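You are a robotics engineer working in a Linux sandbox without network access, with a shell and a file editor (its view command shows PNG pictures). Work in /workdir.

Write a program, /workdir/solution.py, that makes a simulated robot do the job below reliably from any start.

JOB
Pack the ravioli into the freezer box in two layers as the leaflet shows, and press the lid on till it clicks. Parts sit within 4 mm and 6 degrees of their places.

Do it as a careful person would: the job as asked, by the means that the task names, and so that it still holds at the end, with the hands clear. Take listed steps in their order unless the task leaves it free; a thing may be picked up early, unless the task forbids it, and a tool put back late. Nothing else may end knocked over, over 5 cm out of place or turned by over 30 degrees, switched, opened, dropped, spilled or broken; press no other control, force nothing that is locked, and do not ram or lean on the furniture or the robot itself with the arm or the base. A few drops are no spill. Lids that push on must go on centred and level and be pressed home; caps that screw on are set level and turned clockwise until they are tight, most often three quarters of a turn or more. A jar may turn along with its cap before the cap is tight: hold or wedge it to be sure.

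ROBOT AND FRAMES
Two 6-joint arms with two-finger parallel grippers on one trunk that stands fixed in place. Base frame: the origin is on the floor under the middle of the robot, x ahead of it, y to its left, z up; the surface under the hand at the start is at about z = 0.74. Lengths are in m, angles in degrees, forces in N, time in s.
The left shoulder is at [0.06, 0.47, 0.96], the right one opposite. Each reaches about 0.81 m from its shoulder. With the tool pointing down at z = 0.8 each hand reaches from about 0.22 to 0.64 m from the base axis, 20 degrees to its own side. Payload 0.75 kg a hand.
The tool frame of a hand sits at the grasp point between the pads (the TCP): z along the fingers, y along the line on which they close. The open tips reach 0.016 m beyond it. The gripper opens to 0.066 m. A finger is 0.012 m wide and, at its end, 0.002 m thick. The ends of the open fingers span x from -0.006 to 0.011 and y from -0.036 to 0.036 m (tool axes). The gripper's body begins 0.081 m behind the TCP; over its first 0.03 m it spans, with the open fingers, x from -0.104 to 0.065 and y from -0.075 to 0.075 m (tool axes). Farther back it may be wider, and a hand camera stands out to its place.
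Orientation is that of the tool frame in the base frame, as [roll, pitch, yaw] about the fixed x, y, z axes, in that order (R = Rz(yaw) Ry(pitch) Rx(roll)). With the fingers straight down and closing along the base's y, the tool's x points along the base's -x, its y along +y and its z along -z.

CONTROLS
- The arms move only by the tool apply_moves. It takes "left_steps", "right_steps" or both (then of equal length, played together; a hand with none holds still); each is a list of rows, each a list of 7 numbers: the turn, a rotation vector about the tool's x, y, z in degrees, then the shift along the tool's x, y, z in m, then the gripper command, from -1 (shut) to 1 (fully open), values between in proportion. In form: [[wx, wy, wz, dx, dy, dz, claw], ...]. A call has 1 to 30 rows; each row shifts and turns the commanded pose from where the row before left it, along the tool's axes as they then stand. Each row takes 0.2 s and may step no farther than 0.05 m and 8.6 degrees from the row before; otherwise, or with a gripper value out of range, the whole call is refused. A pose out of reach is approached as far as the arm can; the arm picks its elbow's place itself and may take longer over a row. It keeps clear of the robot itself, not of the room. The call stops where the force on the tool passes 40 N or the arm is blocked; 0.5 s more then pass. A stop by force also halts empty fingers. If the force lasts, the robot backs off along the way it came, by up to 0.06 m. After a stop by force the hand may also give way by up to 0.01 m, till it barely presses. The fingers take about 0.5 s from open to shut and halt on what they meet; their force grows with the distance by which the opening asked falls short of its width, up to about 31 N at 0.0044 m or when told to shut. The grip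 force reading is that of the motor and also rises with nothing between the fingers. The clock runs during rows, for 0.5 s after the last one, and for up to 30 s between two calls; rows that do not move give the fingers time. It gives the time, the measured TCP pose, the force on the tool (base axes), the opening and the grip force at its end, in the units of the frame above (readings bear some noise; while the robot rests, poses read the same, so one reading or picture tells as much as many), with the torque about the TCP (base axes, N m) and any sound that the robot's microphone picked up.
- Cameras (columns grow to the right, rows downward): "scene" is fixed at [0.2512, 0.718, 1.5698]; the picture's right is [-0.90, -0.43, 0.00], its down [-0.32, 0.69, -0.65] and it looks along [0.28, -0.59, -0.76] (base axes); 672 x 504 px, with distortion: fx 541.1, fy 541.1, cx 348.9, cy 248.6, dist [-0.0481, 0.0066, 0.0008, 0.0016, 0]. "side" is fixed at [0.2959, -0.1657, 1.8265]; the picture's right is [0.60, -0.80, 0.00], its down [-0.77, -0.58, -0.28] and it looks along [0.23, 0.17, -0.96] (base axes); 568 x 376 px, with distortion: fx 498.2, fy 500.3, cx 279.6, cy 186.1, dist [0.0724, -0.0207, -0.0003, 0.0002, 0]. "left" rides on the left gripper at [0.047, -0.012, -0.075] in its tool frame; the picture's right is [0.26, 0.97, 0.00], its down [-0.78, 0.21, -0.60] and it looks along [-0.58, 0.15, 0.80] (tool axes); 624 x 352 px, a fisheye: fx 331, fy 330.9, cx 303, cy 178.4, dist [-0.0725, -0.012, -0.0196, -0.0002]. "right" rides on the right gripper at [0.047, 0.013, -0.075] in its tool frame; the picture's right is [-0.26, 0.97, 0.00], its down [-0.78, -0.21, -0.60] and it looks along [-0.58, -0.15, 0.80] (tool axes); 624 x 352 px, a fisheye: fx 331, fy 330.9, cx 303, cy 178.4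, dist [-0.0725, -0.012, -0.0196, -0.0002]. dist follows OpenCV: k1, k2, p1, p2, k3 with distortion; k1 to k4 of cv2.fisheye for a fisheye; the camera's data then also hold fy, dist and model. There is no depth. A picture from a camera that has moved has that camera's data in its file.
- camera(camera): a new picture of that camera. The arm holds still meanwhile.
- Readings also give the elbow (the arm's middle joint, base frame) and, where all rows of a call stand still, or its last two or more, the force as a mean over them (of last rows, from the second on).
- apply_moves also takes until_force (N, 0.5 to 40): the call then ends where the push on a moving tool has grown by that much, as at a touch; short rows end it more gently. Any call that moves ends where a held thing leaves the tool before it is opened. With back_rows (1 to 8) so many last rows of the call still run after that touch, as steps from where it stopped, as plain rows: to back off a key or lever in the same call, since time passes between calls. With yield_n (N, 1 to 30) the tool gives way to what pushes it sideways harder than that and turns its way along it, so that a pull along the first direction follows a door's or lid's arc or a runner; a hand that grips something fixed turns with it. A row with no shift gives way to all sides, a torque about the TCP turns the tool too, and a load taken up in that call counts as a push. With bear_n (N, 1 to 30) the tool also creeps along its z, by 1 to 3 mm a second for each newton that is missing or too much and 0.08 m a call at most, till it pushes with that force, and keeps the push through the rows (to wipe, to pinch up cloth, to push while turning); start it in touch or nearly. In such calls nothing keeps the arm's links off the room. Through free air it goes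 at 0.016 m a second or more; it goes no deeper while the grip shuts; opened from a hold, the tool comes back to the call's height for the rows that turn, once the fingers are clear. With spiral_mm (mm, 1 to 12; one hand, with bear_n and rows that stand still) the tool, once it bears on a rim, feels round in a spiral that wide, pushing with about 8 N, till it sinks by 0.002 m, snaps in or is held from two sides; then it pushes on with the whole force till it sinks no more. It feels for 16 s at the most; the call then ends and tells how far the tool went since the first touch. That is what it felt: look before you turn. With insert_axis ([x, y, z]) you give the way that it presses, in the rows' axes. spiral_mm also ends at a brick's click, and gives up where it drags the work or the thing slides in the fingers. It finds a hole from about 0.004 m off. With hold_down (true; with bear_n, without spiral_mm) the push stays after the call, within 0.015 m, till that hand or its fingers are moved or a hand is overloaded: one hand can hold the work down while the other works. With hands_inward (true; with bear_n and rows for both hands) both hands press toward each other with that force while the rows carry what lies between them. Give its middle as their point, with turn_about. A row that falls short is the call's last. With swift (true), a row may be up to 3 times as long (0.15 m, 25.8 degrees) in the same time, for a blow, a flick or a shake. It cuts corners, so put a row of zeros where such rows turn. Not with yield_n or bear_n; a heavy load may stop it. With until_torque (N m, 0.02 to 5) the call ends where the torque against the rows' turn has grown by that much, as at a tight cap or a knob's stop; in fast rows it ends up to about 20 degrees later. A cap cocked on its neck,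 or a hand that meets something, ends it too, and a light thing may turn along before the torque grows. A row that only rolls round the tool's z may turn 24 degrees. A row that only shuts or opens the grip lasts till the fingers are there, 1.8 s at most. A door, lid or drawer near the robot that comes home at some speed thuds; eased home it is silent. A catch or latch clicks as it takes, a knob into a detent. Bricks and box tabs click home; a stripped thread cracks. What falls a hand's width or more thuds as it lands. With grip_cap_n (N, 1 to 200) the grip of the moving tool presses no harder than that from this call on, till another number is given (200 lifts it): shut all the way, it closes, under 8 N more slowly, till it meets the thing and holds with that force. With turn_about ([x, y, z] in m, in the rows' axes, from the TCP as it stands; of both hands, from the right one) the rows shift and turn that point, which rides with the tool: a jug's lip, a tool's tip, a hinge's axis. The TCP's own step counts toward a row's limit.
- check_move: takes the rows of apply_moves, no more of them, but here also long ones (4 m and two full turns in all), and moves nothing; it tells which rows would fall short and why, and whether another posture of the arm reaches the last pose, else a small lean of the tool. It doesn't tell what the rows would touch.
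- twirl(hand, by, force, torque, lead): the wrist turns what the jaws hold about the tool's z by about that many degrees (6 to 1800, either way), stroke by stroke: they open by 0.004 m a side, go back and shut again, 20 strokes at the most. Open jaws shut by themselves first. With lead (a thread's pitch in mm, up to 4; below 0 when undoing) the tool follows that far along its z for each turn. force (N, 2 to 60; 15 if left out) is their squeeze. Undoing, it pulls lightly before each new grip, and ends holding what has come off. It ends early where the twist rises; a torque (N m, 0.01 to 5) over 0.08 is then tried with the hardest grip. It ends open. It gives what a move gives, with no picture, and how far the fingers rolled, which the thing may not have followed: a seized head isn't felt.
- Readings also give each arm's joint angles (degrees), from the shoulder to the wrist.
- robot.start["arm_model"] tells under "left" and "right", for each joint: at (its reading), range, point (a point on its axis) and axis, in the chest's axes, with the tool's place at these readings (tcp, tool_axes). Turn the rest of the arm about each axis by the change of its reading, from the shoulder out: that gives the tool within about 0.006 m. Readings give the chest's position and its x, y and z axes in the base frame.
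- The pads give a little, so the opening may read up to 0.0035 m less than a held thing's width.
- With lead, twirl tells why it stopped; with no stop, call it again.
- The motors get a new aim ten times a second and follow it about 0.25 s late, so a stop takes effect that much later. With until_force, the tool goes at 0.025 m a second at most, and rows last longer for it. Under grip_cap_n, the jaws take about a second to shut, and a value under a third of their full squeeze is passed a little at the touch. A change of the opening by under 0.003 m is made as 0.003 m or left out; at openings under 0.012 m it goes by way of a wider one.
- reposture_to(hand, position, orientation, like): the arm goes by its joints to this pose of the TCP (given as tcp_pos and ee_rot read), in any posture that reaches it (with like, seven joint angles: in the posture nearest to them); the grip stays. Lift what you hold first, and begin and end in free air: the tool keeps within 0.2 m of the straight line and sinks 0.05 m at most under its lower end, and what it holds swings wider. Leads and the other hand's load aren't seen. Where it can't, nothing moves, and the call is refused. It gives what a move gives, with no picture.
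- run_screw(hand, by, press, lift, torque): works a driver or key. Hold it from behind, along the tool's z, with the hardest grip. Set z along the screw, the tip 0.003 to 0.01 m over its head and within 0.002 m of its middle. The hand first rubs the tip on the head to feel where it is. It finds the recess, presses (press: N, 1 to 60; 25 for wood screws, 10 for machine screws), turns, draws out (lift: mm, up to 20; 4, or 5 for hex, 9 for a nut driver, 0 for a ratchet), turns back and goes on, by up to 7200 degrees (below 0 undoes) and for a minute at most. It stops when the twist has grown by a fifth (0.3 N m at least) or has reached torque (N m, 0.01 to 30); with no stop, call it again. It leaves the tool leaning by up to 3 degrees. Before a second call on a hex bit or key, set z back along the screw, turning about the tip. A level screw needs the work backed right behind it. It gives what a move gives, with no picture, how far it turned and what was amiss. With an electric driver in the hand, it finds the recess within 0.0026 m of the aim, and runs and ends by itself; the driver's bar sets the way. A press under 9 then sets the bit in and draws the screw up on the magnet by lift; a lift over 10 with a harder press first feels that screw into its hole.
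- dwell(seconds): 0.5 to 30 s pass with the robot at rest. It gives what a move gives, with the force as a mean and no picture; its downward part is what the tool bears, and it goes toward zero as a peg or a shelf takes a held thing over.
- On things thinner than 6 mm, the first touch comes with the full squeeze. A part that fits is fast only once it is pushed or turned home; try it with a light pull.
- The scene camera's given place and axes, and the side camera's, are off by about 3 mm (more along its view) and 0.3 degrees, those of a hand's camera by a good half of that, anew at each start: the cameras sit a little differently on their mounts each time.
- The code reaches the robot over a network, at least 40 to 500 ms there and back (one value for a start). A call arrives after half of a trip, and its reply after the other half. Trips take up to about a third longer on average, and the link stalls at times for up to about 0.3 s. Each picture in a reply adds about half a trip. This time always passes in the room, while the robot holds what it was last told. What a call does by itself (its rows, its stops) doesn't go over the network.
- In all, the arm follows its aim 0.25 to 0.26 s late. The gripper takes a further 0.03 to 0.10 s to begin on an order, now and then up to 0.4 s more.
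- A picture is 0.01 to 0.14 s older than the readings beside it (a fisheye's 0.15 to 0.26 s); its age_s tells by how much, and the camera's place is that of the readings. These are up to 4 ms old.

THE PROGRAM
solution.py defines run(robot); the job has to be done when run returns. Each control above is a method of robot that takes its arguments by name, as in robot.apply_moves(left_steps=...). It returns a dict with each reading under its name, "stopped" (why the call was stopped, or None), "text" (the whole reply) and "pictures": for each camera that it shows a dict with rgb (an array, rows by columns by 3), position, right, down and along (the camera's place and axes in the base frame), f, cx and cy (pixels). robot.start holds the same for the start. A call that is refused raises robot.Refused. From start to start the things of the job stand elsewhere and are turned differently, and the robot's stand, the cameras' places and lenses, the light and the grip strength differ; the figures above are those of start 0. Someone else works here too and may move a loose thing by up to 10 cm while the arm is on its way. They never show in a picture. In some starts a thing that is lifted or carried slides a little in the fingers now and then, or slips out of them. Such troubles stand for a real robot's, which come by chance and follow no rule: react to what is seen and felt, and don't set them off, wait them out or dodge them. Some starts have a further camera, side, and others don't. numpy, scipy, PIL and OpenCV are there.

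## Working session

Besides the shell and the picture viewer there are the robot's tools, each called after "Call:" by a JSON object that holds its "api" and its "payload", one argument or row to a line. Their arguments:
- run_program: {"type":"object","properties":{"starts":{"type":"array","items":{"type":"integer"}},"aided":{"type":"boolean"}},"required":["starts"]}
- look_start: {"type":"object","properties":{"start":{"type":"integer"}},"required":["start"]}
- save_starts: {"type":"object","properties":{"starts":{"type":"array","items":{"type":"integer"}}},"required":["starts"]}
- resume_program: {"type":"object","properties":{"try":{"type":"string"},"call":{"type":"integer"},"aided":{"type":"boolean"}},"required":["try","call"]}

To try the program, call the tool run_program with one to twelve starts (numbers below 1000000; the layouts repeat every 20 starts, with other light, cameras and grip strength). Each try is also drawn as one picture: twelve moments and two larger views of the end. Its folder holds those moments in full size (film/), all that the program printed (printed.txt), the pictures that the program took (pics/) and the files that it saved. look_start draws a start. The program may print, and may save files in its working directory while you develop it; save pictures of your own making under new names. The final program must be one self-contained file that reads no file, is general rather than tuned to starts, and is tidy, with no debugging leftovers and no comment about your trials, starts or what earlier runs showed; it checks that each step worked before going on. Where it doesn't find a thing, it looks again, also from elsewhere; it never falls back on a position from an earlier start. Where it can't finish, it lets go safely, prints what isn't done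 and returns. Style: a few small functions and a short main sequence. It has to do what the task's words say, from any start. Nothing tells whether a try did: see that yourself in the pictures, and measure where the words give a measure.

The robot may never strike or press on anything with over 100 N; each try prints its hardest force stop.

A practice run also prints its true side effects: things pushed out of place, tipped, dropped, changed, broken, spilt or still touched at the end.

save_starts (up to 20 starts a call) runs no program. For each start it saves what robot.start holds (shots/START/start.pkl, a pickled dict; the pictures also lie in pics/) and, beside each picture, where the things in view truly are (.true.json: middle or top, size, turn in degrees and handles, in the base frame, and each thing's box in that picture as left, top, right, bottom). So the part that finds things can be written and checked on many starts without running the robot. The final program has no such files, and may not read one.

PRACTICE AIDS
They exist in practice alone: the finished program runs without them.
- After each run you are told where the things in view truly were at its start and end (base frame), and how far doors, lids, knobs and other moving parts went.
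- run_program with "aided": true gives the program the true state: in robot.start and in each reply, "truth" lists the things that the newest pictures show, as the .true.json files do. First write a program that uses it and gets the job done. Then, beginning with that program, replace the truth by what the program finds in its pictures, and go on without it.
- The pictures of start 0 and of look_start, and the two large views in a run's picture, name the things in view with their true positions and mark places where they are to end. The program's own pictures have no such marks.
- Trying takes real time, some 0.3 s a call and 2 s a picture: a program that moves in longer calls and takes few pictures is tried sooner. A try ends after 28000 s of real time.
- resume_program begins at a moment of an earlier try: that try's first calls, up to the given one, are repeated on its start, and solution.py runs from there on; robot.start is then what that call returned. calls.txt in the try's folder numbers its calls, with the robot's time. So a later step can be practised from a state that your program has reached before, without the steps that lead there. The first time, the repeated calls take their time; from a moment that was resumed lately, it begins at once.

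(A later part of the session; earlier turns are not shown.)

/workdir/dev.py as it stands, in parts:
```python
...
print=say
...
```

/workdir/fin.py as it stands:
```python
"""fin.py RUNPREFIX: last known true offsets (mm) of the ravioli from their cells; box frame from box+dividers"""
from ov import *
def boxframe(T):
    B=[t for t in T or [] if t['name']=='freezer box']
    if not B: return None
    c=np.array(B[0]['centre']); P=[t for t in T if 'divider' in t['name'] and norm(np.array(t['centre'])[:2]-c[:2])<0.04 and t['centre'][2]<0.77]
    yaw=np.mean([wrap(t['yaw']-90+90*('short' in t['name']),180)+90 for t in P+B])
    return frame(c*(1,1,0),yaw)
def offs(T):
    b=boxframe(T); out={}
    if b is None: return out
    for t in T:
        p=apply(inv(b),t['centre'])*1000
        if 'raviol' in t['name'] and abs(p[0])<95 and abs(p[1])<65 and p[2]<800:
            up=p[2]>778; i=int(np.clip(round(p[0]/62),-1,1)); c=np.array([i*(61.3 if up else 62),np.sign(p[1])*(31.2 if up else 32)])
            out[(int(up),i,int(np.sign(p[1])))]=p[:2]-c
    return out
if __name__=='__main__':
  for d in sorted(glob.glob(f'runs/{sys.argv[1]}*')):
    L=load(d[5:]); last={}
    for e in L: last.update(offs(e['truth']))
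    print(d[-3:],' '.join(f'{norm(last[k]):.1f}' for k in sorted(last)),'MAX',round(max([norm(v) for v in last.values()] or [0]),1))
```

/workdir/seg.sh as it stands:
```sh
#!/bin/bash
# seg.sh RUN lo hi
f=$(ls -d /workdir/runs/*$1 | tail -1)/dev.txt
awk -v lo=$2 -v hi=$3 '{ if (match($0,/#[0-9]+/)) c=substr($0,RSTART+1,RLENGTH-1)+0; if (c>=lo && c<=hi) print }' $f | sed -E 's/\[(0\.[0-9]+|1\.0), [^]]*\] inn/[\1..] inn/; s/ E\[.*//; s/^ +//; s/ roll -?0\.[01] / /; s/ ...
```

```bash
cd /workdir && ./seg.sh 024_start120 455 483 170 | grep -v "^mv.* l to"; for s in 139 141 138; do echo "--- $s"; tac runs/024_start$s/dev.txt | awk '/== shelf/{f=1} f{print} /spot.* box /{if(f&&n++) exit}' | tac | grep -v "hand#\|INBOX\|text:" | sed -E 's/^ +//; s/ +/ /g' | cut -c1-130 | head -8; done
```

```text
mv#455 r to [ 454.4 -256.2 791.7] hd -87.7 lean -0.2 off [0.7 1.2 0.9] r[ 0.3 -0.2 0.2] F[-0.5, -0.4, -2.9] st 0.00
mv#457 r to [ 437.9 -539.2 912.2] hd -7.3 lean -0.0 off [-1.3 1.1 -0.1] r[0.6 0.2 0.2] F[1.3, 1.1, -3.1] st 0.00
spot#458 box [ 599.8 -297.9 752.2] y90.4 [0.63..] inn[2.7 0.5 1.4] v2.1 TRUE [ 591 -302 779] y-90 t0
mv#459 r to [ 601.6 -296. 851.4] hd -269.9 lean 5.2 roll -7.0 off [-0.5 -0.9 -6.6] r[-0.6 0.3 -0.3] F[0.2, 0.2, 0.3] st 0.05
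mv#461 r to [ 601.4 -295.8 839. ] hd -269.7 lean 4.7 roll -7.1 off [ 1. -0.6 0.4] r[ 0. -0.2 -0.1] F[1.0, 0.0, 0.8] st 0.00
mv#462 r to [ 601.4 -295.8 825. ] hd -269.7 lean 4.7 roll -7.1 off [ 0.6 -0.6 -2.1] r[-0.1 0.2 0.2] F[-3.3, -1.4, 0.4] st 0.00
mv#463 r to [ 594.9 -303.1 809.7] hd -269.4 lean -0.2 off [4.1 1.4 7.8] r[ 0.3 -0.6 0.3] F[-7.0, -2.5, 2.9] st 0.40
the shelf does not go down
mv#464 r to [ 598.9 -301.7 855. ] hd -269.1 lean 0.0 roll -0.7 off [-2.9 -0.6 -6.6] r[-0.6 0.8 -0.4] F[2.8, 0.6, -3.0] st 0.59
mv#466 r to [ 437.7 -539.2 912. ] hd -7.3 lean -0.0 off [-1.1 2.2 0.6] r[ 1.3 -0.5 -0. ] F[4.0, -0.9, -1.4] st 0.00
spot#467 box [ 598.6 -300. 752. ] y90.1 [0.61..] inn[-1.1 -2.1 -0. ] v2.9 TRUE [ 587 -304 779] y-90 t0
mv#468 r to [ 435.8 -540.8 912. ] hd -7.5 lean -0.0 off [-0.5 -0.6 -1. ] r[-0.3 0.1 -0.1] F[-4.4, -0.3, -1.1] st 0.00
spot#469 box [ 598.5 -299.9 752. ] y90.0 [0.61..] inn[-0. 0.2 0.4] v2.3 TRUE [ 587 -304 779] y-90 t0
mv#470 r to [ 599.6 -297.2 854.4] hd 89.9 lean 5.2 roll -7.0 off [-0.6 -1. -5.2] r[-0.6 0.3 0. ] F[-2.9, -0.4, 0.6] st 0.00
mv#472 r to [ 599.7 -297.4 839.6] hd 89.9 lean 4.8 roll -7.1 off [ 0.2 -0.3 -0.5] r[-0.1 0.1 0.1] F[1.4, 0.7, 0.1] st 0.00
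mv#473 r to [ 599.7 -297.4 825.6] hd 89.9 lean 4.8 roll -7.1 off [ 0.3 -0.3 1.1] r[-0.1 -0.1 0. ] F[0.2, 0.4, 0.8] st 0.00
mv#474 r to [ 593.3 -304.6 810.3] hd -269.7 lean -0.1 off [0.6 1.5 0.9] r[-0.1 -0.4 0.1] F[-6.4, -2.8, -0.5] st 0.35
mv#475 r to [ 595.5 -301.7 799.3] hd -269.7 lean -0.1 off [ 0.5 -0.4 0.1] r[-0.1 -0.1 0.1] F[-7.2, -2.6, 0.4] st 0.39
mv#476 r to [ 595.5 -301.7 796.3] hd -269.7 lean -0.1 off [-0.4 0.7 -1.1] r[ 0.2 0.3 -0.1] F[0.3, 0.3, 1.0] st 0.39
mv#477 r to [ 595.5 -301.7 796.3] hd -269.7 lean -0.1 off [-0.2 -1.7 -2.8] r[-0.3 0.1 -0.1] F[8.2, 3.3, -2.5] st 0.39
mv#478 r to [ 595.5 -301.7 796.3] hd -269.7 lean -0.1 off [-0.2 -1.4 -1.3] r[-0.3 0.2 -0.1] F[1.3, 0.1, -3.9] st 0.39
mv#479 r to [ 595.5 -301.7 791.3] hd -269.7 lean -0.1 off [0.7 0.2 1.5] r[-0. -0.2 0.1] F[-3.1, -1.1, 0.2] st 0.38
grip#480 right 0.0152 {} -> w 0.015 F 0.1 at [ 596.1 -301.1 792.5] hd -269.6 lean -0.2 roll -0.3
mv#481 r to [ 596.1 -301.1 882.5] hd -269.6 lean -0.2 roll -0.3 off [-0.4 1. 0.1] r[ 0.1 -0.1 0.1] F[1.8, -0.5, -2.0] st 0.71
grip#482 right 0.0660 {} -> w 0.0655 F 0.1 at [ 596. -299.5 887.6] hd -269.5 lean 0.2 roll -0.6
spot#483 box [ 595.7 -301.9 752.1] y90.3 [0.64..] inn[-3.1 -2.1 0.2] v0.8 TRUE [ 588 -305 791] y90 t0
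== shelf call 483 clock 883.9
--- 139
spot#467 box [ 555.8 -305.9 752.5] t[ 0.1 -0. ] y90.5 [0.6, 0.6, 0.61, 0.52, 0.59, 0.54, 0.47, 0.44, 0.44, 0.46] inn[1.9 0.3 0.2] 
mv#468 r to [ 556.5 -301.5 860.1] hd -269.8 lean 4.8 roll -7.0 off [ 0.2 -4.5 -3.8] r[-1. 0.4 -0.2] F[-5.4, -1.6, -0.6] st 0.00
mv#470 r to [ 556.6 -301.6 845.4] hd -269.7 lean 4.5 roll -7.0 off [-0.5 0.5 1. ] r[-0. -0. 0.2] F[0.4, 0.8, 0.5] st 0.00
mv#471 r to [ 556.6 -301.6 831.4] hd -269.7 lean 4.5 roll -7.0 off [-0.4 -0.1 -1.2] r[-0. 0.1 0.2] F[0.1, 0.2, 1.2] st 0.00
mv#472 r to [ 550.9 -308.3 816. ] hd -269.4 lean -0.5 roll -0.0 off [ 1. -0.2 1. ] r[ 0. -0.4 -0.1] F[-5.9, -2.9, -0.3] st 0.00
mv#473 r to [ 553.5 -307. 805. ] hd -269.4 lean -0.5 roll -0.0 off [ 1.5 1.2 -0.1] r[ 0.1 -0.3 -0.2] F[-3.9, -1.6, 0.4] st 0.00
mv#474 r to [ 553.5 -307. 802. ] hd -269.4 lean -0.5 roll -0.0 off [-0.7 0.3 -1.2] r[0. 0.2 0.2] F[0.8, -0.1, 0.6] st 0.00
mv#475 r to [ 553.5 -307. 802. ] hd -269.4 lean -0.5 roll -0.0 off [-0.7 -1. -0.2] r[-0.1 0.4 -0. ] F[-2.7, -0.7, -2.0] st 0.00
--- 141
spot#427 box [ 539.4 -294.1 752.5] t[-0. 0.] y90.0 [0.69, 0.7, 0.7, 0.55, 0.51, 0.7, 0.41, 0.36, 0.33, 0.34] inn[1. 2.1 0.1] v2.1 
mv#428 r to [ 541.2 -291.6 851.7] hd 89.7 lean 4.6 roll -7.0 off [-0.4 -4.3 -3.7] r[-0.9 0.1 0. ] F[0.8, -0.3, 0.8] st 0.00
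mv#430 r to [ 541.3 -291.6 837. ] hd 89.8 lean 4.3 roll -7.0 off [-0.3 -0.7 -1. ] r[-0.2 0.4 -0.3] F[-0.7, 0.3, 1.1] st 0.00
mv#431 r to [ 541.3 -291.6 823. ] hd 89.8 lean 4.3 roll -7.0 off [-0.7 -0.1 1.2] r[0.1 0.1 0.2] F[0.9, 0.8, 1.1] st 0.00
mv#432 r to [ 534.4 -299.1 807.6] hd -269.9 lean -0.7 roll -0.0 off [2. 1.9 0.6] r[-0. -0.7 0. ] F[-5.7, -1.5, -1.3] st 0.00
mv#433 r to [ 538.1 -295.7 796.6] hd -269.9 lean -0.7 roll -0.0 off [ 0.9 0.3 -0.3] r[-0. -0.2 0. ] F[-4.9, -1.4, -0.4] st 0.00
mv#434 r to [ 538.1 -295.7 793.6] hd -269.9 lean -0.7 roll -0.0 off [-1.6 -1.3 -2.2] r[0.1 0.2 0.1] F[2.1, -0.1, 0.3] st 0.00
mv#435 r to [ 538.1 -295.7 793.6] hd -269.9 lean -0.7 roll -0.0 off [ 0.4 -0.7 1.4] r[-0.3 0.2 0. ] F[-5.7, -2.1, 0.1] st 0.00
--- 138
spot#522 box [ 556.3 -247.9 752.4] t[0. 0.] y87.9 [0.67, 0.69, 0.7, 0.69, 0.52, 0.44, 0.43, 0.4, 0.5, 0.33] inn[ 0.9 0.9 -0.4] v2.
mv#523 r to [ 558.2 -242.8 852.9] hd 87.7 lean 5.0 roll -7.0 off [-1.5 -3.4 -3.8] r[-0.9 0.4 -0.1] F[-2.0, -1.5, 0.1] st 0.00
mv#525 r to [ 558.3 -242.8 838.1] hd 87.8 lean 4.6 roll -7.0 off [1.4 0.2 2. ] r[ 0.3 -0.1 0.2] F[0.8, 0.6, 0.7] st 0.00
mv#526 r to [ 558.3 -242.8 824.1] hd 87.8 lean 4.6 roll -7.0 off [-0.5 -1.3 0.5] r[-0.1 -0.3 -0. ] F[1.1, -0.1, 0.6] st 0.00
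mv#527 r to [ 551.4 -249.8 808.6] hd 88.1 lean -0.4 roll -0.0 off [0.7 1.3 1.8] r[ 0.2 -0.1 -0. ] F[-5.8, -2.0, -0.3] st 0.00
mv#528 r to [ 553.7 -247.1 797.6] hd 88.1 lean -0.4 roll -0.0 off [ 0.2 -0.4 0.1] r[-0.2 -0.1 -0.1] F[-6.0, -2.8, 1.5] st 0.00
mv#529 r to [ 553.7 -247.1 794.6] hd 88.1 lean -0.4 roll -0.0 off [-0.5 0.8 0.3] r[0.1 0.1 0. ] F[-2.2, -0.1, 1.5] st 0.00
mv#530 r to [ 553.7 -247.1 794.6] hd 88.1 lean -0.4 roll -0.0 off [ 1.1 0.1 -0.7] r[ 0. -0.2 0. ] F[-3.3, -0.3, 0.7] st 0.00
```

```bash
cd /workdir && python3 lay.py 024 1.6 2>/dev/null; ./seg.sh 024_start138 398 452 150 | grep -v "^mv.* l to"
```

```text
(0, -1, -1) 123 375 45 0.13 at [ 0.6 -0.2  4. ] mis [ 1.1 -1.4] true [0.7 0.7] box [ 0.4 -0.7]
(0, -1, -1) 137 397 45 0.0 at [ 0.5 -0.6  4.2] mis [ 0.6 -1.5] true [1.7 0.9] box [-0.6 -1. ]
(0, -1, -1) 138 402 45 0.0 at [-0.5 -0.2  4.8] mis [ 0.7 -3.1] true [ 1.1 -1.1] box [-0.5 -0.9]
(0, -1, -1) 139 383 45 0.0 at [ 0.1 -0.1  4. ] mis [-1.4 -3.5] true [-0.4 -3.8] box [-0.3  0.1]
(0, -1, -1) 140 441 45 0.0 at [-0.7 -0.6  4.7] mis [-1.6 -1.8] true [-1.4 -1.4] box [-0.2 -0.2]
(0, -1, -1) 142 348 45 0.0 at [ 0.4 -0.5  4.9] mis [1.8 0.8] true [1.4 1.4] box [0.7 0.1]
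(0, -1, -1) 142 378 45 0.0 at [ 0.4 -0.1  6.8] mis [1.6 0.1] true [1.4 1.4] box [0.3 0.1]
(0, -1, -1) 144 460 45 0.0 at [-0.2 -0.5  4. ] mis [-1.8 -1.4] true [-1.  -1.6] box [-0.1  0.1]
(0, -1, 1) 144 539 -45 0.0 at [-0.7 -0.3  4.6] mis [-0.4 -1.6] true [-0.7 -0.7] box [0.2 0.2]
(0, 0, -1) 137 173 80 0.68 at [-0.2 -1.   4.6] mis [ 0.4 -2.7] true [ 1.3 -1.3] box [-0.3 -0.6]
(0, 0, -1) 138 173 90 0.74 at [-0.7 -0.2  4.3] mis [-1.4 -1.5] true [-1.  -1.1] box [0.1 0.1]
(0, 0, -1) 138 213 90 0.73 at [-0.9 -0.1  4.4] mis [-1.1 -1.6] true [ 0.  -1.1] box [ 0.3 -0.4]
(0, 0, -1) 140 172 85 0.86 at [-0.8  0.3  4.4] mis [-2.  -0.1] true [-2.  -0.2] box [0. 0.]
(0, 0, -1) 140 199 85 0.85 at [-0.9 -0.2  4.7] mis [-3.3 -1.2] true [-3.  -0.3] box [-0.1 -0.1]
(0, 0, 1) 123 242 -90 0.0 at [-0.5  0.7  3.1] mis [-1.   0.4] true [-2.  1.] box [-0.3  0.2]
(0, 0, 1) 150 225 -115 0.98 at [0.3 0.1 4.4] mis [1.7 1.3] true [1.6 1.3] box [-0.7 -4.4]
(0, 0, 1) 150 263 -110 0.97 at [-0.4  0.8  6. ] mis [0.5 0.9] true [0.3 2.2] box [-0.2 -0.4]
(0, 1, -1) 123 288 135 0.32 at [ 0.1 -0.6  4.9] mis [-1.1 -1.9] true [-0.7 -2.1] box [ 0.1 -0.3]
(0, 1, -1) 139 271 135 0.83 at [-0.8  1.   3.8] mis [-2.3  1.1] true [-1.8  1.2] box [0. 0.]
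(0, 1, -1) 140 320 135 0.78 at [-0.2  0.1  3.2] mis [-2.1 -0.4] true [-1.4  0. ] box [-0.1 -0.2]
(0, 1, -1) 140 351 135 0.77 at [-0.2 -0.9  4.3] mis [-1.7 -0.7] true [-0.7 -0.7] box [-0.1 -0.1]
(0, 1, -1) 144 262 135 0.7 at [-0.6  0.4  5.2] mis [-2.8  0.8] true [-2.6  0.5] box [-0.1  0.1]
(0, 1, -1) 144 291 135 0.71 at [-0.4  0.   5.1] mis [-2.4  0.4] true [-1.8 -0.5] box [-0.1 -0.1]
(0, 1, -1) 144 318 135 0.7 at [0.1 0.1 5.1] mis [-2.1  1. ] true [-1.1  0.2] box [-0.1  0.1]
(0, 1, -1) 144 347 135 0.7 at [-1.2 -0.2  4. ] mis [-3.   0.4] true [-2.5  0.2] box [ 0.1 -0.1]
(0, 1, 1) 142 295 -135 0.0 at [-0.3 -0.   3.5] mis [-0.7 -2.1] true [-0.7 -0.7] box [-0.1 -0.9]
(1, -1, -1) 123 694 45 0.14 at [ 0.2 -0.6  4.2] mis [ 0.2 -1.9] true [nan nan] box [ 0.1 -0. ]
(1, -1, -1) 123 719 45 0.14 at [0.  0.  4.2] mis [-0.3 -2.1] true [nan nan] box [ 0.1 -0.2]
(1, -1, -1) 137 742 45 0.0 at [0.8 0.  4.6] mis [ 0.7 -2.1] true [ 1.3 -1.3] box [-0.  -0.1]
(1, -1, -1) 138 793 45 0.0 at [-0.7 -0.6  4.2] mis [-0.9 -2.6] true [nan nan] box [-0.2 -0.1]
(1, -1, -1) 138 818 45 0.0 at [0.5 0.2 3.9] mis [ 1.1 -1.7] true [nan nan] box [ 0.2 -0.4]
(1, -1, -1) 139 717 45 0.0 at [-0.3 -0.3  3.9] mis [-0.8 -1.5] true [nan nan] box [ 0.1 -0.1]
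(1, -1, -1) 140 780 45 0.0 at [ 0.4 -0.6  3.8] mis [-0.9 -2.1] true [ 0.3 -1.3] box [-0.2 -0.4]
(1, -1, -1) 140 808 45 0.0 at [-0.8  0.8  3.8] mis [-1.7 -0.3] true [-1.8 -0.5] box [ 0.2 -0.1]
(1, -1, -1) 150 706 45 0.0 at [-0.4  0.7  4.4] mis [-0.1  2.1] true [nan nan] box [0.1 0.1]
(1, -1, 1) 123 772 -45 0.0 at [1.  0.1 4. ] mis [ 1.6 -0.2] true [1.8 0.1] box [-0.1  0.4]
(1, -1, 1) 137 808 -45 0.0 at [0.6 0.4 4.4] mis [ 1.6 -0.1] true [1.5 0.9] box [0.1 0.1]
(1, -1, 1) 144 859 -45 0.0 at [-0.4 -0.1  3.7] mis [-0.9 -1.3] true [nan nan] box [-0.   0.1]
(1, 0, -1) 123 500 70 0.81 at [-0.6  0.7  3.9] mis [-0.4 -1.6] true [-0.1 -2.2] box [ 0.  -0.1]
(1, 0, -1) 137 528 80 0.69 at [-0.6 -0.5  4.1] mis [-0.9 -2. ] true [-0.5 -1.7] box [0.2 0.2]
(1, 0, -1) 141 488 85 0.74 at [-0.4 -0.2  3.9] mis [-2.1 -0.1] true [-2.8 -0.2] box [ 0.4 -0.1]
(1, 0, -1) 144 605 80 0.77 at [-0.6 -0.4  4.1] mis [-2.2 -1. ] true [-2.8 -0.5] box [ 0.3 -0.1]
(1, 0, -1) 150 524 90 0.85 at [-0.4  0.4  2.9] mis [0.5 1.2] true [1.2 2. ] box [ 0.  -0.2]
(1, 1, -1) 123 582 135 0.3 at [-0.  -0.1  3.2] mis [-1.3 -1.7] true [-1.8 -2. ] box [0.1 0.2]
(1, 1, -1) 137 651 135 0.74 at [-0.9  0.1  3.7] mis [-1.6 -0.4] true [nan nan] box [-0.2  0.1]
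(1, 1, -1) 138 672 144 0.75 at [ 0.  -0.2  3.6] mis [ 0.1 -1.8] true [-0.6 -2.2] box [0.2 0. ]
(1, 1, -1) 142 582 135 0.78 at [ 0.5 -0.8  3.2] mis [ 2.7 -3.5] true [ 3.2 -2.8] box [-0.3 -0. ]
(1, 1, -1) 150 619 141 0.72 at [ 0.2 -0.1  3.2] mis [1.  0.2] true [1.9 1.3] box [-0.1 -0.2]
(1, 1, 1) 141 658 -135 0.0 at [0.4 0.4 4.5] mis [1.1 1.9] true [nan nan] box [-0.  -0.1]
(0, -1, -1) 15 hd 45 at [0.  0.1 4.4] [0.4 0.6 1.1] mis [-0.1 -0.7] [1.2 1.4] true [0.1 0.1] [1.1 1.5] box [ 0.1 -0.1] [0.4 0.4]
(0, -1, 1) 10 hd 315 at [-0.  -0.1  3.7] [0.5 0.5 0.4] mis [ 0.2 -0.4] [0.7 0.7] true [ 0.1 -0.4] [0.7 0.7] box [0.2 0.2] [0.2 0.2]
(0, 0, -1) 14 hd 84 at [-0.3 -0.2  4.1] [0.5 0.4 0.7] mis [-0.8 -0.7] [1.1 0.9] true [-0.4 -0.4] [1.3 0.7] box [ 0.  -0.2] [0.1 0.6]
(0, 0, 1) 11 hd 263 at [-0.2  0.2  4.2] [0.4 0.4 1. ] mis [0.2 0.3] [0.7 0.5] true [-0.1  0.5] [0.8 0.8] box [-0.1 -0.4] [0.3 1.3]
(0, 1, -1) 16 hd 136 at [-0.2 -0.   3.9] [0.6 0.5 0.8] mis [-1.3  0.1] [1.  0.8] true [-1.  -0.2] [0.9 0.8] box [ 0.2 -0.1] [0.5 0.2]
(0, 1, 1) 10 hd 225 at [ 0.1 -0.2  3.8] [0.4 0.4 0.7] mis [-0.2 -0.6] [0.6 0.8] true [-0.7 -0.4] [0.7 0.3] box [ 0.1 -0.2] [0.2 0.3]
(1, -1, -1) 14 hd 45 at [-0.  -0.   4.1] [0.5 0.5 0.4] mis [-0.2 -0.9] [0.9 1.3] true [ 0.  -0.6] [1.  0.7] box [ 0.  -0.2] [0.1 0.1]
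(1, -1, 1) 10 hd 315 at [ 0.1 -0.1  3.9] [0.4 0.3 0.6] mis [ 0.4 -0.6] [0.8 0.6] true [ 0.7 -0. ] [0.7 0.7] box [0.  0.1] [0.1 0.1]
(1, 0, -1) 13 hd 83 at [-0.   0.   3.8] [0.4 0.4 0.6] mis [-0.6 -0.7] [0.9 0.8] true [-0.5 -0.6] [1.2 1. ] box [ 0.1 -0. ] [0.2 0.2]
(1, 0, 1) 10 hd 268 at [-0.1 -0.2  3.9] [0.4 0.3 1.2] mis [ 0.4 -0.4] [0.5 0.3] true [ 0.3 -0.2] [0.6 0.4] box [-0.1  0.1] [0.3 0.2]
(1, 1, -1) 13 hd 137 at [0.2 0.  3.5] [0.4 0.4 0.8] mis [-0.2 -0.4] [1.2 1.2] true [-0.2 -0.4] [1.5 1.4] box [-0.  0.] [0.2 0.1]
(1, 1, 1) 11 hd 225 at [0.1 0.  3.5] [0.4 0.4 0.8] mis [0.1 0.3] [0.6 0.9] true [ 0.1 -0.1] [0.7 1.1] box [-0.  -0.1] [0.1 0.1]
mv#398 r to [ 585.2 -311.3 769.7] hd -226.5 lean -17.0 off [ 0.5 -0.2 1. ] r[-0.2 0.1 0.1] F[-3.2, -2.1, 0.7] st 0.00
at [-0.2 -0.5 4.8] t[-0.1 0.4] y166.6
grip#399 right 0.0386 {} -> w 0.0386 F 0.0 at [ 585.9 -311. 771.1] hd -226.5 lean -17.0 roll 0.3
mv#400 r to [ 585.9 -311. 836.1] hd -226.5 lean -17.0 roll 0.3 off [-0.8 1. -1.9] r[-0.2 0.6 0.3] F[1.5, -0.5, -2.3] st 0.00
grip#401 right 0.0660 {} -> w 0.0655 F 0.0 at [ 585.4 -308.6 835.6] hd -226.2 lean -16.8 roll 0.7
spot#402 box [ 555.5 -248.8 752.2] y88.6 [0.67..] inn[1. 0.3 0. ] v0.4 TRUE [ 567 -252 779] y-91 t0
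spot#402 orange raviolo [ 587.8 -308.9 755.9] y-104.9 [0.99] inn[ 1.3 2.9 -0.5] v0.4 TRUE [ 598 -313 765] y-95 t0
misfit orange raviolo [ 2.7 -1.7 -0.3] y166.5
the orange raviolo is off its place
mv#404 r to [ 504.2 -271.7 872.6] hd 24.1 lean -0.0 off [-2. -3.5 -1.4] r[0. 0. 0.1] F[6.2, 2.1, -1.6] st 0.00
spot#405 box [ 556.2 -248.7 751.9] y89.1 [0.75..] inn[ 0.6 0. -0.2] v0.7 TRUE [ 567 -252 779] y-91 t0
mv#406 r to [ 534. -325.3 876.5] hd 17.0 lean -0.0 off [ 0.7 -1. 1.6] r[-0.2 -0.3 -0.1] F[-5.6, -2.2, -0.6] st 0.00
spot#407 orange raviolo [ 588.4 -308.8 754.3] t[-1.8 7. ] y-104.8 [0.64..] inn[ 0.5 0.1 -1.7] v1.1 TRUE [ 598 -313 765] y-95 t0
misfit orange raviolo [ 2.4 -1.1 -1.6] t[7. 1.9] y166.1
mv#408 r to [ 587.5 -309.7 820.3] hd -225.9 lean -17.0 off [0.3 1.9 0.3] r[-0.2 -0.1 -0. ] F[-0.8, -0.2, 0.8] st 0.00
spot#409 orange raviolo [ 587.7 -309.2 754.8] t[-2.4 8.1] y-104.8 [0.98] inn[-0.8 -0.4 0.4] v0.4 TRUE [ 598 -313 765] y-95 t0
grip#410 right 0.0400 {} -> w 0.0406 F 0.2 at [ 585.8 -308.4 817.2] hd -225.9 lean -17.0 roll 0.6
mv#411 r to [ 586.8 -310.1 783.8] hd -225.9 lean -17.0 off [0.6 2. 3.2] r[ 0.1 -0.4 0.3] F[-0.4, 0.4, 1.3] st 0.00
spot#412 orange raviolo [ 587.8 -309.2 755.1] t[-1.5 7.3] y-104.9 [0.95] inn[ 0.1 -0. 0.4] v0.3 TRUE [ 598 -313 765] y-95 t0
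mv#413 r to [ 586.9 -310.1 766.1] hd -225.9 lean -17.0 off [2.2 0.1 5.3] r[ 0.3 -0.7 -0. ] F[-1.2, -0.2, 6.9] st 0.00
mv#414 r to [ 586.9 -310.1 766.1] hd -225.9 lean -17.0 off [3.3 0.1 4.6] r[ 0.4 -0.7 -0.2] F[-7.3, -2.7, 10.5] st 0.00
mv#415 r to [ 586.9 -310.1 766.1] hd -225.9 lean -17.0 off [ 3.4 -0.8 4.4] r[ 0. -0.7 -0.2] F[2.9, 0.8, 12.8] st 0.00
something holds the right hand up
grip#416 right 0.0456 {} -> w 0.0448 F 0.0 at [ 590.1 -311.1 770.5] hd -225.9 lean -17.4 roll -0.4
mv#417 r to [ 590.1 -311.1 855. ] hd -225.9 lean -17.4 roll -0.4 off [ -4.1 -1. -14.1] r[-0.4 1.7 0.1] F[0.6, -0.2, -2.1] st 0.00
grip#418 right 0.0660 {} -> w 0.0661 F 0.1 at [ 585.9 -311. 841.7] hd -225.9 lean -16.3 roll 0.8
mv#420 r to [ 504.8 -271.7 872.6] hd 24.0 lean -0.0 off [ 0.1 -1.4 0.6] r[-0.2 -0.2 -0.2] F[5.5, 2.5, -1.5] st 0.00
spot#421 box [ 556.7 -248.4 752. ] y88.8 [0.77..] inn[ 0.4 0.3 -0.1] v0.7 TRUE [ 567 -252 779] y-91 t0
mv#422 r to [ 533.9 -325.6 876.6] hd 16.9 lean -0.0 off [ 0.8 -1.3 3.7] r[-0.1 -0.2 0.3] F[-4.8, -1.0, 0.2] st 0.00
spot#423 orange raviolo [ 588.3 -308.5 754.4] t[-1.7 7.3] y-104.8 [0.73..] inn[ 0.4 0.7 -1.6] v1.1 TRUE [ 597 -313 765] y-96 t0
misfit orange raviolo [ 2.6 -0.8 -1.5] t[7.2 1.9] y166.4
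mv#424 r to [ 587.4 -309.4 820.4] hd -226.2 lean -17.0 off [-3.3 0.9 -3.7] r[-0.2 0.2 -0. ] F[0.2, -1.2, 1.2] st 0.00
spot#425 orange raviolo [ 587.8 -309.1 754.9] t[-2.3 7.7] y-105.2 [1.0] inn[-0.5 -0.7 0.4] v0.4 TRUE [ 597 -313 765] y-96 t0
grip#426 right 0.0400 {} -> w 0.0389 F 0.0 at [ 582.9 -308.9 813. ] hd -226.3 lean -17.1 roll 0.4
mv#427 r to [ 587. -309.9 783.9] hd -226.6 lean -17.0 off [3.4 0.2 6.5] r[ 0.2 -0.3 -0.2] F[-4.6, -1.6, 1.0] st 0.00
spot#428 orange raviolo [ 588. -309.2 755. ] t[-1.4 6.9] y-104.8 [0.92] inn[ 0.1 -0.1 0.2] v0.4 TRUE [ 597 -313 765] y-96 t0
mv#429 r to [ 587.1 -310. 766. ] hd -226.3 lean -17.0 off [ 2.8 -0.1 3.8] r[ 0.5 -0.8 0.1] F[-1.0, -0.2, 10.4] st 0.00
mv#430 r to [ 587.1 -310. 766. ] hd -226.3 lean -17.0 off [ 3. -1. 3.7] r[-0.1 -0.5 0. ] F[-6.8, -2.9, 8.3] st 0.00
mv#431 r to [ 587.1 -310. 766. ] hd -226.3 lean -17.0 off [ 3.1 -0.8 3.4] r[-0. -0.6 -0.2] F[1.1, -0.2, 12.7] st 0.00
something holds the right hand up
grip#432 right 0.0436 {} -> w 0.042 F 0.0 at [ 590.1 -311. 769.3] hd -226.6 lean -17.4 roll -0.5
mv#433 r to [ 590.1 -311. 854.9] hd -226.6 lean -17.4 roll -0.5 off [-4.5 2.8 -9.9] r[-0.4 1.9 0.3] F[1.0, -0.3, -2.6] st 0.00
grip#434 right 0.0660 {} -> w 0.0655 F 0.0 at [ 586.4 -308.3 847. ] hd -226.4 lean -16.6 roll 0.9
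mv#436 r to [ 505.3 -271.3 872.6] hd 24.0 lean -0.0 off [-1.7 -1.9 -3.7] r[ 0. -0. -0.] F[6.5, 2.4, -0.7] st 0.00
spot#437 box [ 557.3 -247.9 752. ] y88.7 [0.75..] inn[ 0.5 0.6 -0. ] v0.7 TRUE [ 567 -251 779] y-92 t0
mv#438 r to [ 534.1 -325.6 876.6] hd 16.9 lean -0.0 off [-0.5 0.3 1.3] r[-0. -0. 0.] F[-4.2, -0.9, -0.3] st 0.00
spot#439 orange raviolo [ 588.1 -308.7 754.5] t[-1.3 7.9] y-104.7 [0.6..] inn[ 0.1 0.4 -1.5] v1.1 TRUE [ 597 -312 765] y-96 t0
misfit orange raviolo [ 1.9 -0.2 -1.4] t[7.8 1.5] y166.6
mv#440 r to [ 587.6 -309.2 820.5] hd -226.3 lean -17.0 off [-0.4 -1.4 2. ] r[-0.3 -0.3 0. ] F[0.7, -0.4, 1.1] st 0.00
spot#441 orange raviolo [ 587.4 -308.9 754.8] t[-2.3 8.8] y-104.5 [0.99] inn[-0.8 0. 0.2] v0.4 TRUE [ 597 -312 765] y-96 t0
grip#442 right 0.0400 {} -> w 0.0406 F 0.0 at [ 586. -310.5 817.9] hd -226.1 lean -17.1 roll 0.3
mv#443 r to [ 586.8 -309.4 783.8] hd -226.2 lean -17.0 off [2.2 0.9 4. ] r[ 0.1 -0.1 -0.3] F[-0.5, 0.0, 0.6] st 0.00
spot#444 orange raviolo [ 587.6 -308.7 755. ] t[-1.3 7.6] y-104.4 [0.93] inn[0.3 0.2 0.4] v0.3 TRUE [ 597 -312 765] y-96 t0
mv#445 r to [ 587. -309.2 766. ] hd -226.0 lean -17.0 off [ 2. -0.1 5.3] r[ 0.3 -0.6 0.1] F[-0.8, 0.3, 7.2] st 0.00
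mv#446 r to [ 587. -309.2 766. ] hd -226.0 lean -17.0 off [3.6 0.2 5.2] r[ 0.2 -0.7 0.2] F[-7.3, -2.5, 8.4] st 0.00
mv#447 r to [ 587. -309.2 766. ] hd -226.0 lean -17.0 off [ 3.4 -0.2 4.6] r[ 0.3 -0.7 -0.4] F[1.2, 0.7, 11.7] st 0.00
mv#448 r to [ 587. -309.2 766. ] hd -226.0 lean -17.0 off [ 3.3 -1.2 4.3] r[ 0.3 -0.6 -0.6] F[-1.0, -0.9, 13.9] st 0.00
grip#449 right 0.0000 {'grip_cap_n': 3} -> w 0.0311 F 3.6 at [ 587.4 -311.5 765.8] hd -225.5 lean -17.0 roll 0.3
mv#450 r to [ 587.4 -311.5 795.8] hd -225.5 lean -17.0 roll 0.3 off [ -6. 1.1 -12.1] r[-0.4 1.4 -0.5] F[1.0, -0.4, -3.0] st 0.00
mv#452 r to [ 587.5 -310.5 824.8] hd -226.3 lean -17.0 off [-2.2 -1.8 -0.7] r[-0.1 -0. -0. ] F[0.8, 0.2, -2.4] st 0.00
```

```bash
cd /workdir && f(){ echo "--- $1"; ./seg.sh 024_start$1 $2 $3 175 | grep -v "^mv.* r to\|spot.* box \|^misfit\|grip.*right"; }; f 139 526 552; f 141 733 752; f 120 136 200 | grep -v "^mv"
```

```text
--- 139
mv#527 l to [420.1 338.1 959. ] hd -20.1 lean -0.0 off [ 0.6 3.1 -1.9] r[ 0.3 -0. -0.1] F[-0.1, -0.5, 2.1] st 0.00
spot#528 pink raviolo NOT SEEN [510.8 304.8 752. ] y0.3 [0.0..] inn[0. 0. 0.] vinf TRUE [299 129 756] y-91 t19
mv#529 l to [411.7 258.9 986. ] hd 24.9 lean -0.0 off [ 0.5 -0.6 0.1] r[ 0.2 0.1 -0.1] F[-3.2, 1.7, -1.4] st 0.00
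spot#530 pink raviolo NOT SEEN [510.8 304.8 752. ] y0.3 [0.0..] inn[0. 0. 0.] vinf TRUE [299 129 756] y-91 t19
mv#531 l to [464.9 403.9 986. ] hd -65.1 lean -0.0 off [-0.6 -1.3 -0.5] r[-0.3 0.1 -0.2] F[-4.2, 1.1, -1.8] st 0.00
spot#532 pink raviolo NOT SEEN [510.8 304.8 752. ] y0.3 [0.0..] inn[0. 0. 0.] vinf TRUE [299 129 756] y-91 t19
mv#533 l to [ 372.2 305.2 1049. ] hd -0.1 lean -0.0 off [-0.8 2.3 1.3] r[ 0.3 -0.7 0.2] F[0.3, -0.6, -1.9] st 0.00
spot#534 pink raviolo NOT SEEN [510.8 304.8 752. ] y0.3 [0.0..] inn[0. 0. 0.] vinf TRUE [299 129 756] y-91 t19
mv#535 l to [ 404.8 394.2 1049. ] hd -40.1 lean -0.0 off [ 1.8 -2. -2.5] r[-0.3 1. -0.1] F[-3.4, 1.5, -1.8] st 0.00
spot#536 pink raviolo [314.5 121.2 739.8] t[ 1.8 -13. ] y0.1 [0.0..] inn[-196.5 -183.9 -12.2] v4.4 TRUE [299 129 756] y-91 t19
the pink raviolo was not found
mv#537 l to [420.1 338.1 959. ] hd -20.1 lean -0.0 off [-2.7 1. 0.5] r[ 0.3 -0.3 -0.3] F[0.5, -0.3, 1.4] st 0.00
spot#541 pink raviolo [305.1 131.5 741.9] t[ 2.9 -11.6] y-0.3 [1.0] inn[-9.9 10.6 2. ] v2.4 TRUE [299 129 756] y-91 t19
spot#544 pink raviolo [303.9 128.6 748.3] t[ -0.7 -15.8] y1.0 [1.0] inn[-1.1 -2.9 6.4] v0.4 TRUE [299 129 756] y-91 t19
spot#547 pink raviolo [304. 128.6 749.3] t[ -0.3 -17.6] y1.5 [0.9] inn[ 0. -0.1 1.1] v0.3 TRUE [299 129 756] y-91 t19
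the pink raviolo was not gripped
--- 141
mv#734 l to [407.2 343.5 959. ] hd -20.0 lean -0.0 off [ 0.9 1.4 -0.7] r[-0.2 0.2 0.3] F[-4.1, 1.6, -0.8] st 0.00
spot#735 green raviolo NOT SEEN [498. 310.5 752. ] y-0.2 [0.0..] inn[0. 0. 0.] vinf TRUE [331 148 761] y110 t0
mv#736 l to [399. 264.3 986. ] hd 25.0 lean -0.0 off [ 0.1 1.2 -1.1] r[ 0.4 -0.2 -0.1] F[-3.4, 2.2, -2.2] st 0.00
spot#737 green raviolo NOT SEEN [498. 310.5 752. ] y-0.2 [0.0..] inn[0. 0. 0.] vinf TRUE [331 148 761] y110 t0
mv#738 l to [451.9 409.4 986. ] hd -65.0 lean -0.0 off [-1.4 -2.3 0.1] r[-0.1 0.2 0. ] F[-2.3, 0.6, 0.7] st 0.00
spot#739 green raviolo NOT SEEN [498. 310.5 752. ] y-0.2 [0.0..] inn[0. 0. 0.] vinf TRUE [331 148 761] y110 t0
mv#740 l to [ 359.4 310.5 1049. ] hd -0.0 lean -0.0 off [-0.3 2.1 0.8] r[-0.1 -0.7 0.1] F[1.0, -0.4, -1.4] st 0.00
spot#741 green raviolo NOT SEEN [498. 310.5 752. ] y-0.2 [0.0..] inn[0. 0. 0.] vinf TRUE [331 148 761] y110 t0
mv#742 l to [ 391.8 399.5 1049. ] hd -40.0 lean -0.0 off [ 1.3 -2. -0.9] r[-0. 0.7 -0.1] F[-3.2, 0.7, -2.2] st 0.00
spot#743 green raviolo [319.3 141.4 749.8] t[ 5.3 -1.6] y-0.3 [0.0..] inn[-178.6 -168.9 -2.3] v4.2 TRUE [331 148 761] y110 t0
the green raviolo was not found
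mv#744 l to [407.2 343.5 959. ] hd -20.0 lean -0.0 off [-3. 1.1 -2.2] r[ 0.4 -0.2 0. ] F[-0.7, 0.3, 1.8] st 0.00
mv#748 l to [259.4 217.2 959. ] hd -51.7 lean -0.0 off [0.9 1. 2.5] r[ 0.1 -0.3 0.3] F[-2.2, 1.7, -0.6] st 0.00
spot#749 green raviolo [318.8 142.2 750.4] t[2.8 1.6] y-0.2 [1.0] inn[-0.5 0.8 -1.6] v2.4 TRUE [331 148 761] y110 t0
mv#750 l to [306.4 157. 822.7] hd -50.0 lean 15.0 off [ 0.5 2.2 -4.2] r[ 0.5 0.2 -0.3] F[0.3, -0.5, 1.7] st 0.00
spot#751 green raviolo [318.6 142.8 751.9] t[2.7 1.1] y-0.2 [1.0] inn[-0.3 0.6 1.5] v1.1 TRUE [331 148 761] y110 t0
mv#752 l to [318.6 142.8 814.4] hd 0.0 lean 20.0 off [-0.7 -2.3 -0.9] r[-0. -0.1 -0.3] F[0.8, -0.8, 1.8] st 0.00
--- 120
grip#137 left 0.0000 {'grip_cap_n': 3} -> w 0.0347 F 1.8 at [601.2 325.6 758.8] hd -22.2 lean 29.6 roll -0.1
the orange raviolo slipped out of the fingers
grip#141 left 0.0050 {} -> w 0.0042 F 0.0 at [493.4 -24.8 774.5] hd -64.3 lean 32.7 roll 0.8
grip#143 left 0.0660 {} -> w 0.0655 F 0.1 at [493.8 -24.1 855.7] hd -64.0 lean 32.4 roll 0.9
spot#148 orange raviolo NOT SEEN [493.5 -26.1 752. ] y-45.2 [0.0..] inn[0. 0. 0.] vinf TRUE [629 168 761] y-177 t0
spot#150 orange raviolo NOT SEEN [493.5 -26.1 752. ] y-45.2 [0.0..] inn[0. 0. 0.] vinf TRUE [629 168 761] y-177 t0
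spot#152 orange raviolo NOT SEEN [493.5 -26.1 752. ] y-45.2 [0.0..] inn[0. 0. 0.] vinf TRUE [629 168 761] y-177 t0
spot#154 orange raviolo NOT SEEN [493.5 -26.1 752. ] y-45.2 [0.0..] inn[0. 0. 0.] vinf TRUE [629 168 761] y-177 t0
spot#156 orange raviolo NOT SEEN [493.5 -26.1 752. ] y-45.2 [0.0..] inn[0. 0. 0.] vinf TRUE [629 168 761] y-177 t0
the orange raviolo was not found
spot#161 orange raviolo [634.8 174.6 750.5] t[-1.3 2. ] y-45.2 [0.0..] inn[141.4 200.5 -1.5] v6.5 TRUE [629 168 761] y-177 t0
spot#163 orange raviolo [635. 174.9 750.1] t[-1.8 2.7] y-45.2 [1.0] inn[ 0.2 0.4 -0.4] v4.5 TRUE [629 168 761] y-177 t0
spot#165 orange raviolo [745.9 341.1 737. ] t[-5.8 6.9] y-45.3 [0.0..] inn[109.5 167.1 -13.4] v8.6 TRUE [735 334 749] y-34 t0
spot#167 orange raviolo [745.1 344.3 736.8] t[-10.1 7.5] y-45.2 [0.71..] inn[-0.8 3.3 -0.1] v8.6 TRUE [735 334 749] y-34 t0
spot#169 orange raviolo [745.2 344.2 736.4] t[-9.9 7.9] y-45.2 [1.0] inn[ 0.1 -0.2 -0.6] v6.8 TRUE [735 334 749] y-34 t0
the orange raviolo was not found
spot#175 orange raviolo [734.2 338.8 734.2] t[0.5 6.3] y-45.3 [1.0] inn[-13.3 -9.2 -7.1] v3.0 TRUE [735 334 749] y-34 t0
spot#177 orange raviolo [734.2 339.1 736. ] t[-1.4 8.8] y-45.6 [0.97] inn[-1.8 2.1 2. ] v2.2 TRUE [735 334 749] y-34 t0
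spot#179 orange raviolo [735.3 341.3 739.4] t[-0.5 7.3] y-45.0 [0.84] inn[1.9 4.2 4.5] v1.6 TRUE [735 334 749] y-34 t0
spot#181 orange raviolo [737. 341.2 739.1] t[-0.7 5. ] y-44.8 [0.67..] inn[ 1. 0.1 -0.2] v1.3 TRUE [735 334 749] y-34 t0
grip#182 left 0.0400 {} -> w 0.0406 F 0.1 at [737.5 340.5 806.2] hd -10.0 lean 35.7 roll 0.0
spot#184 orange raviolo [737.1 341.2 739.4] t[-0.4 3.8] y-44.6 [0.96] inn[-0.2 0.1 0.5] v0.8 TRUE [735 334 749] y-34 t0
grip#186 left 0.0000 {'grip_cap_n': 3} -> w 0.0318 F 3.6 at [738.7 340.9 747.6] hd -9.8 lean 35.3 roll -0.4
grip#191 left 0.0518 {} -> w 0.0518 F 0.1 at [491.8 -31. 766.4] hd -34.0 lean 36.5 roll -0.2
grip#193 left 0.0660 {} -> w 0.0658 F 0.0 at [491.4 -28. 803. ] hd -34.1 lean 36.0 roll 0.2
spot#197 orange raviolo NOT SEEN [492.2 -30.4 752. ] y-68.9 [0.0..] inn[0. 0. 0.] vinf TRUE [456 -80 761] y-59 t0
the orange raviolo is not where it was
```

```bash
cd /workdir && for d in runs/0{12,13,14,15,16,17,18,19,20,21,22,24}_*; do f=$d/dev.txt; [ -f $f ] || continue; python3 - $f <<'E'
import sys,re
L=open(sys.argv[1]).read().split('\n')
for i,l in enumerate(L):
    if 'slipped out' in l:
        g=[x for x in L[:i] if 'grip#' in x and ' 0.0000 ' in x][-1]; n=[x for x in L[i:] if 'grip#' in x]
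        st=[x for x in L[max(0,i-4):i] if 'stopped in row' in x]
        cg=int(re.search(r'#(\d+)',g)[1]); 
        row=re.search(r'call (\d+) stopped: stopped in row (\d+)',st[-1]).groups() if st else ('0','-')
        print(sys.argv[1][5:-8],l[4:-28],'calls after grip',int(row[0])-cg,'row',row[1],'from',re.search(r'at (\[.*?\])',g)[1],'to',re.search(r'at (\[.*?\])',n[0])[1] if n else '')
E
done | sort -k2,3 | cut -c1-150
```

```text
016_start11 BLE the bo calls after grip 1 row 6 from [393.5 -28.2 785.3] to [396.8 -36.7 826.1]
018_start121 bo calls after grip 1 row 6 from [437.6 -57.1 785.7] to [441.3 -70.9 824.3]
019_start123 bo calls after grip 1 row 6 from [ 475.7 -144.2  788.3] to [ 474.6 -149.6  825.5]
019_start123 green raviol calls after grip 4 row 1 from [655.5 305.7 751.4] to [393.7 -68.9 778.9]
019_start140 green raviol calls after grip 1 row 4 from [655.9 249.  765.4] to [651.5 250.2 781.9]
018_start121 li calls after grip 1 row 5 from [ 547.7 -260.3  763.1] to [ 549.4 -260.   855.5]
022_start123 li calls after grip 1 row 5 from [ 562.9 -410.   766. ] to [ 562.5 -410.7  846.1]
022_start132 li calls after grip 1 row 16 from [ 555.3 -361.4  763.7] to [ 494.5 -531.   853. ]
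024_start123 li calls after grip 1 row 6 from [ 561.9 -409.4  765.1] to [ 561.8 -410.   856. ]
024_start137 li calls after grip 1 row 6 from [ 511.2 -303.5  769.2] to [ 501.7 -317.8  852.4]
022_start123 long divide calls after grip 9 row 4 from [ 357.4 -147.   763.2] to [ 543.8 -442.1  800.4]
024_start143 long divide calls after grip 5 row 1 from [ 356.9 -148.1  764.5] to [ 546.9 -494.6  832. ]
017_start104 orange raviol calls after grip 1 row 5 from [348.7 -51.5 757.8] to [350.2 -49.6 792.6]
017_start104 orange raviol calls after grip 3 row 7 from [599.4 119.5 758. ] to [556.2  91.5 856.2]
018_start120 orange raviol calls after grip 1 row 5 from [492.5 453.3 753.7] to [494.1 456.  846.3]
018_start122 orange raviol calls after grip 3 row 7 from [390.3 208.5 757.3] to [373.8 168.9 851. ]
018_start130 orange raviol calls after grip 3 row 24 from [362.6 364.  758.9] to [434.6 -16.3 863.6]
019_start138 orange raviol calls after grip -140 row - from [487.4 496.7 753. ] to [390.5 203.4 848.2]
024_start120 orange raviol calls after grip -137 row - from [601.2 325.6 758.8] to [493.4 -24.8 774.5]
024_start123 orange raviol calls after grip 3 row 19 from [308.7 -26.  753.6] to [431.6 -93.1 845.2]
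024_start123 orange raviol calls after grip 3 row 7 from [434.4 -91.3 760. ] to [ 450.3 -138.5  855. ]
024_start137 orange raviol calls after grip 1 row 5 from [402.3 -11.7 759.2] to [402.3 -11.8 789.7]
024_start139 orange raviol calls after grip 1 row 5 from [432.3 -20.2 758.4] to [432.6 -20.8 788. ]
018_start122 pink raviol calls after grip 3 row 26 from [346.2 398.3 756.8] to [299.2 -32.8 863.8]
024_start137 shel calls after grip 3 row 6 from [ 350.4 -304.8  763.1] to [ 347.6 -323.4  859.1]
```

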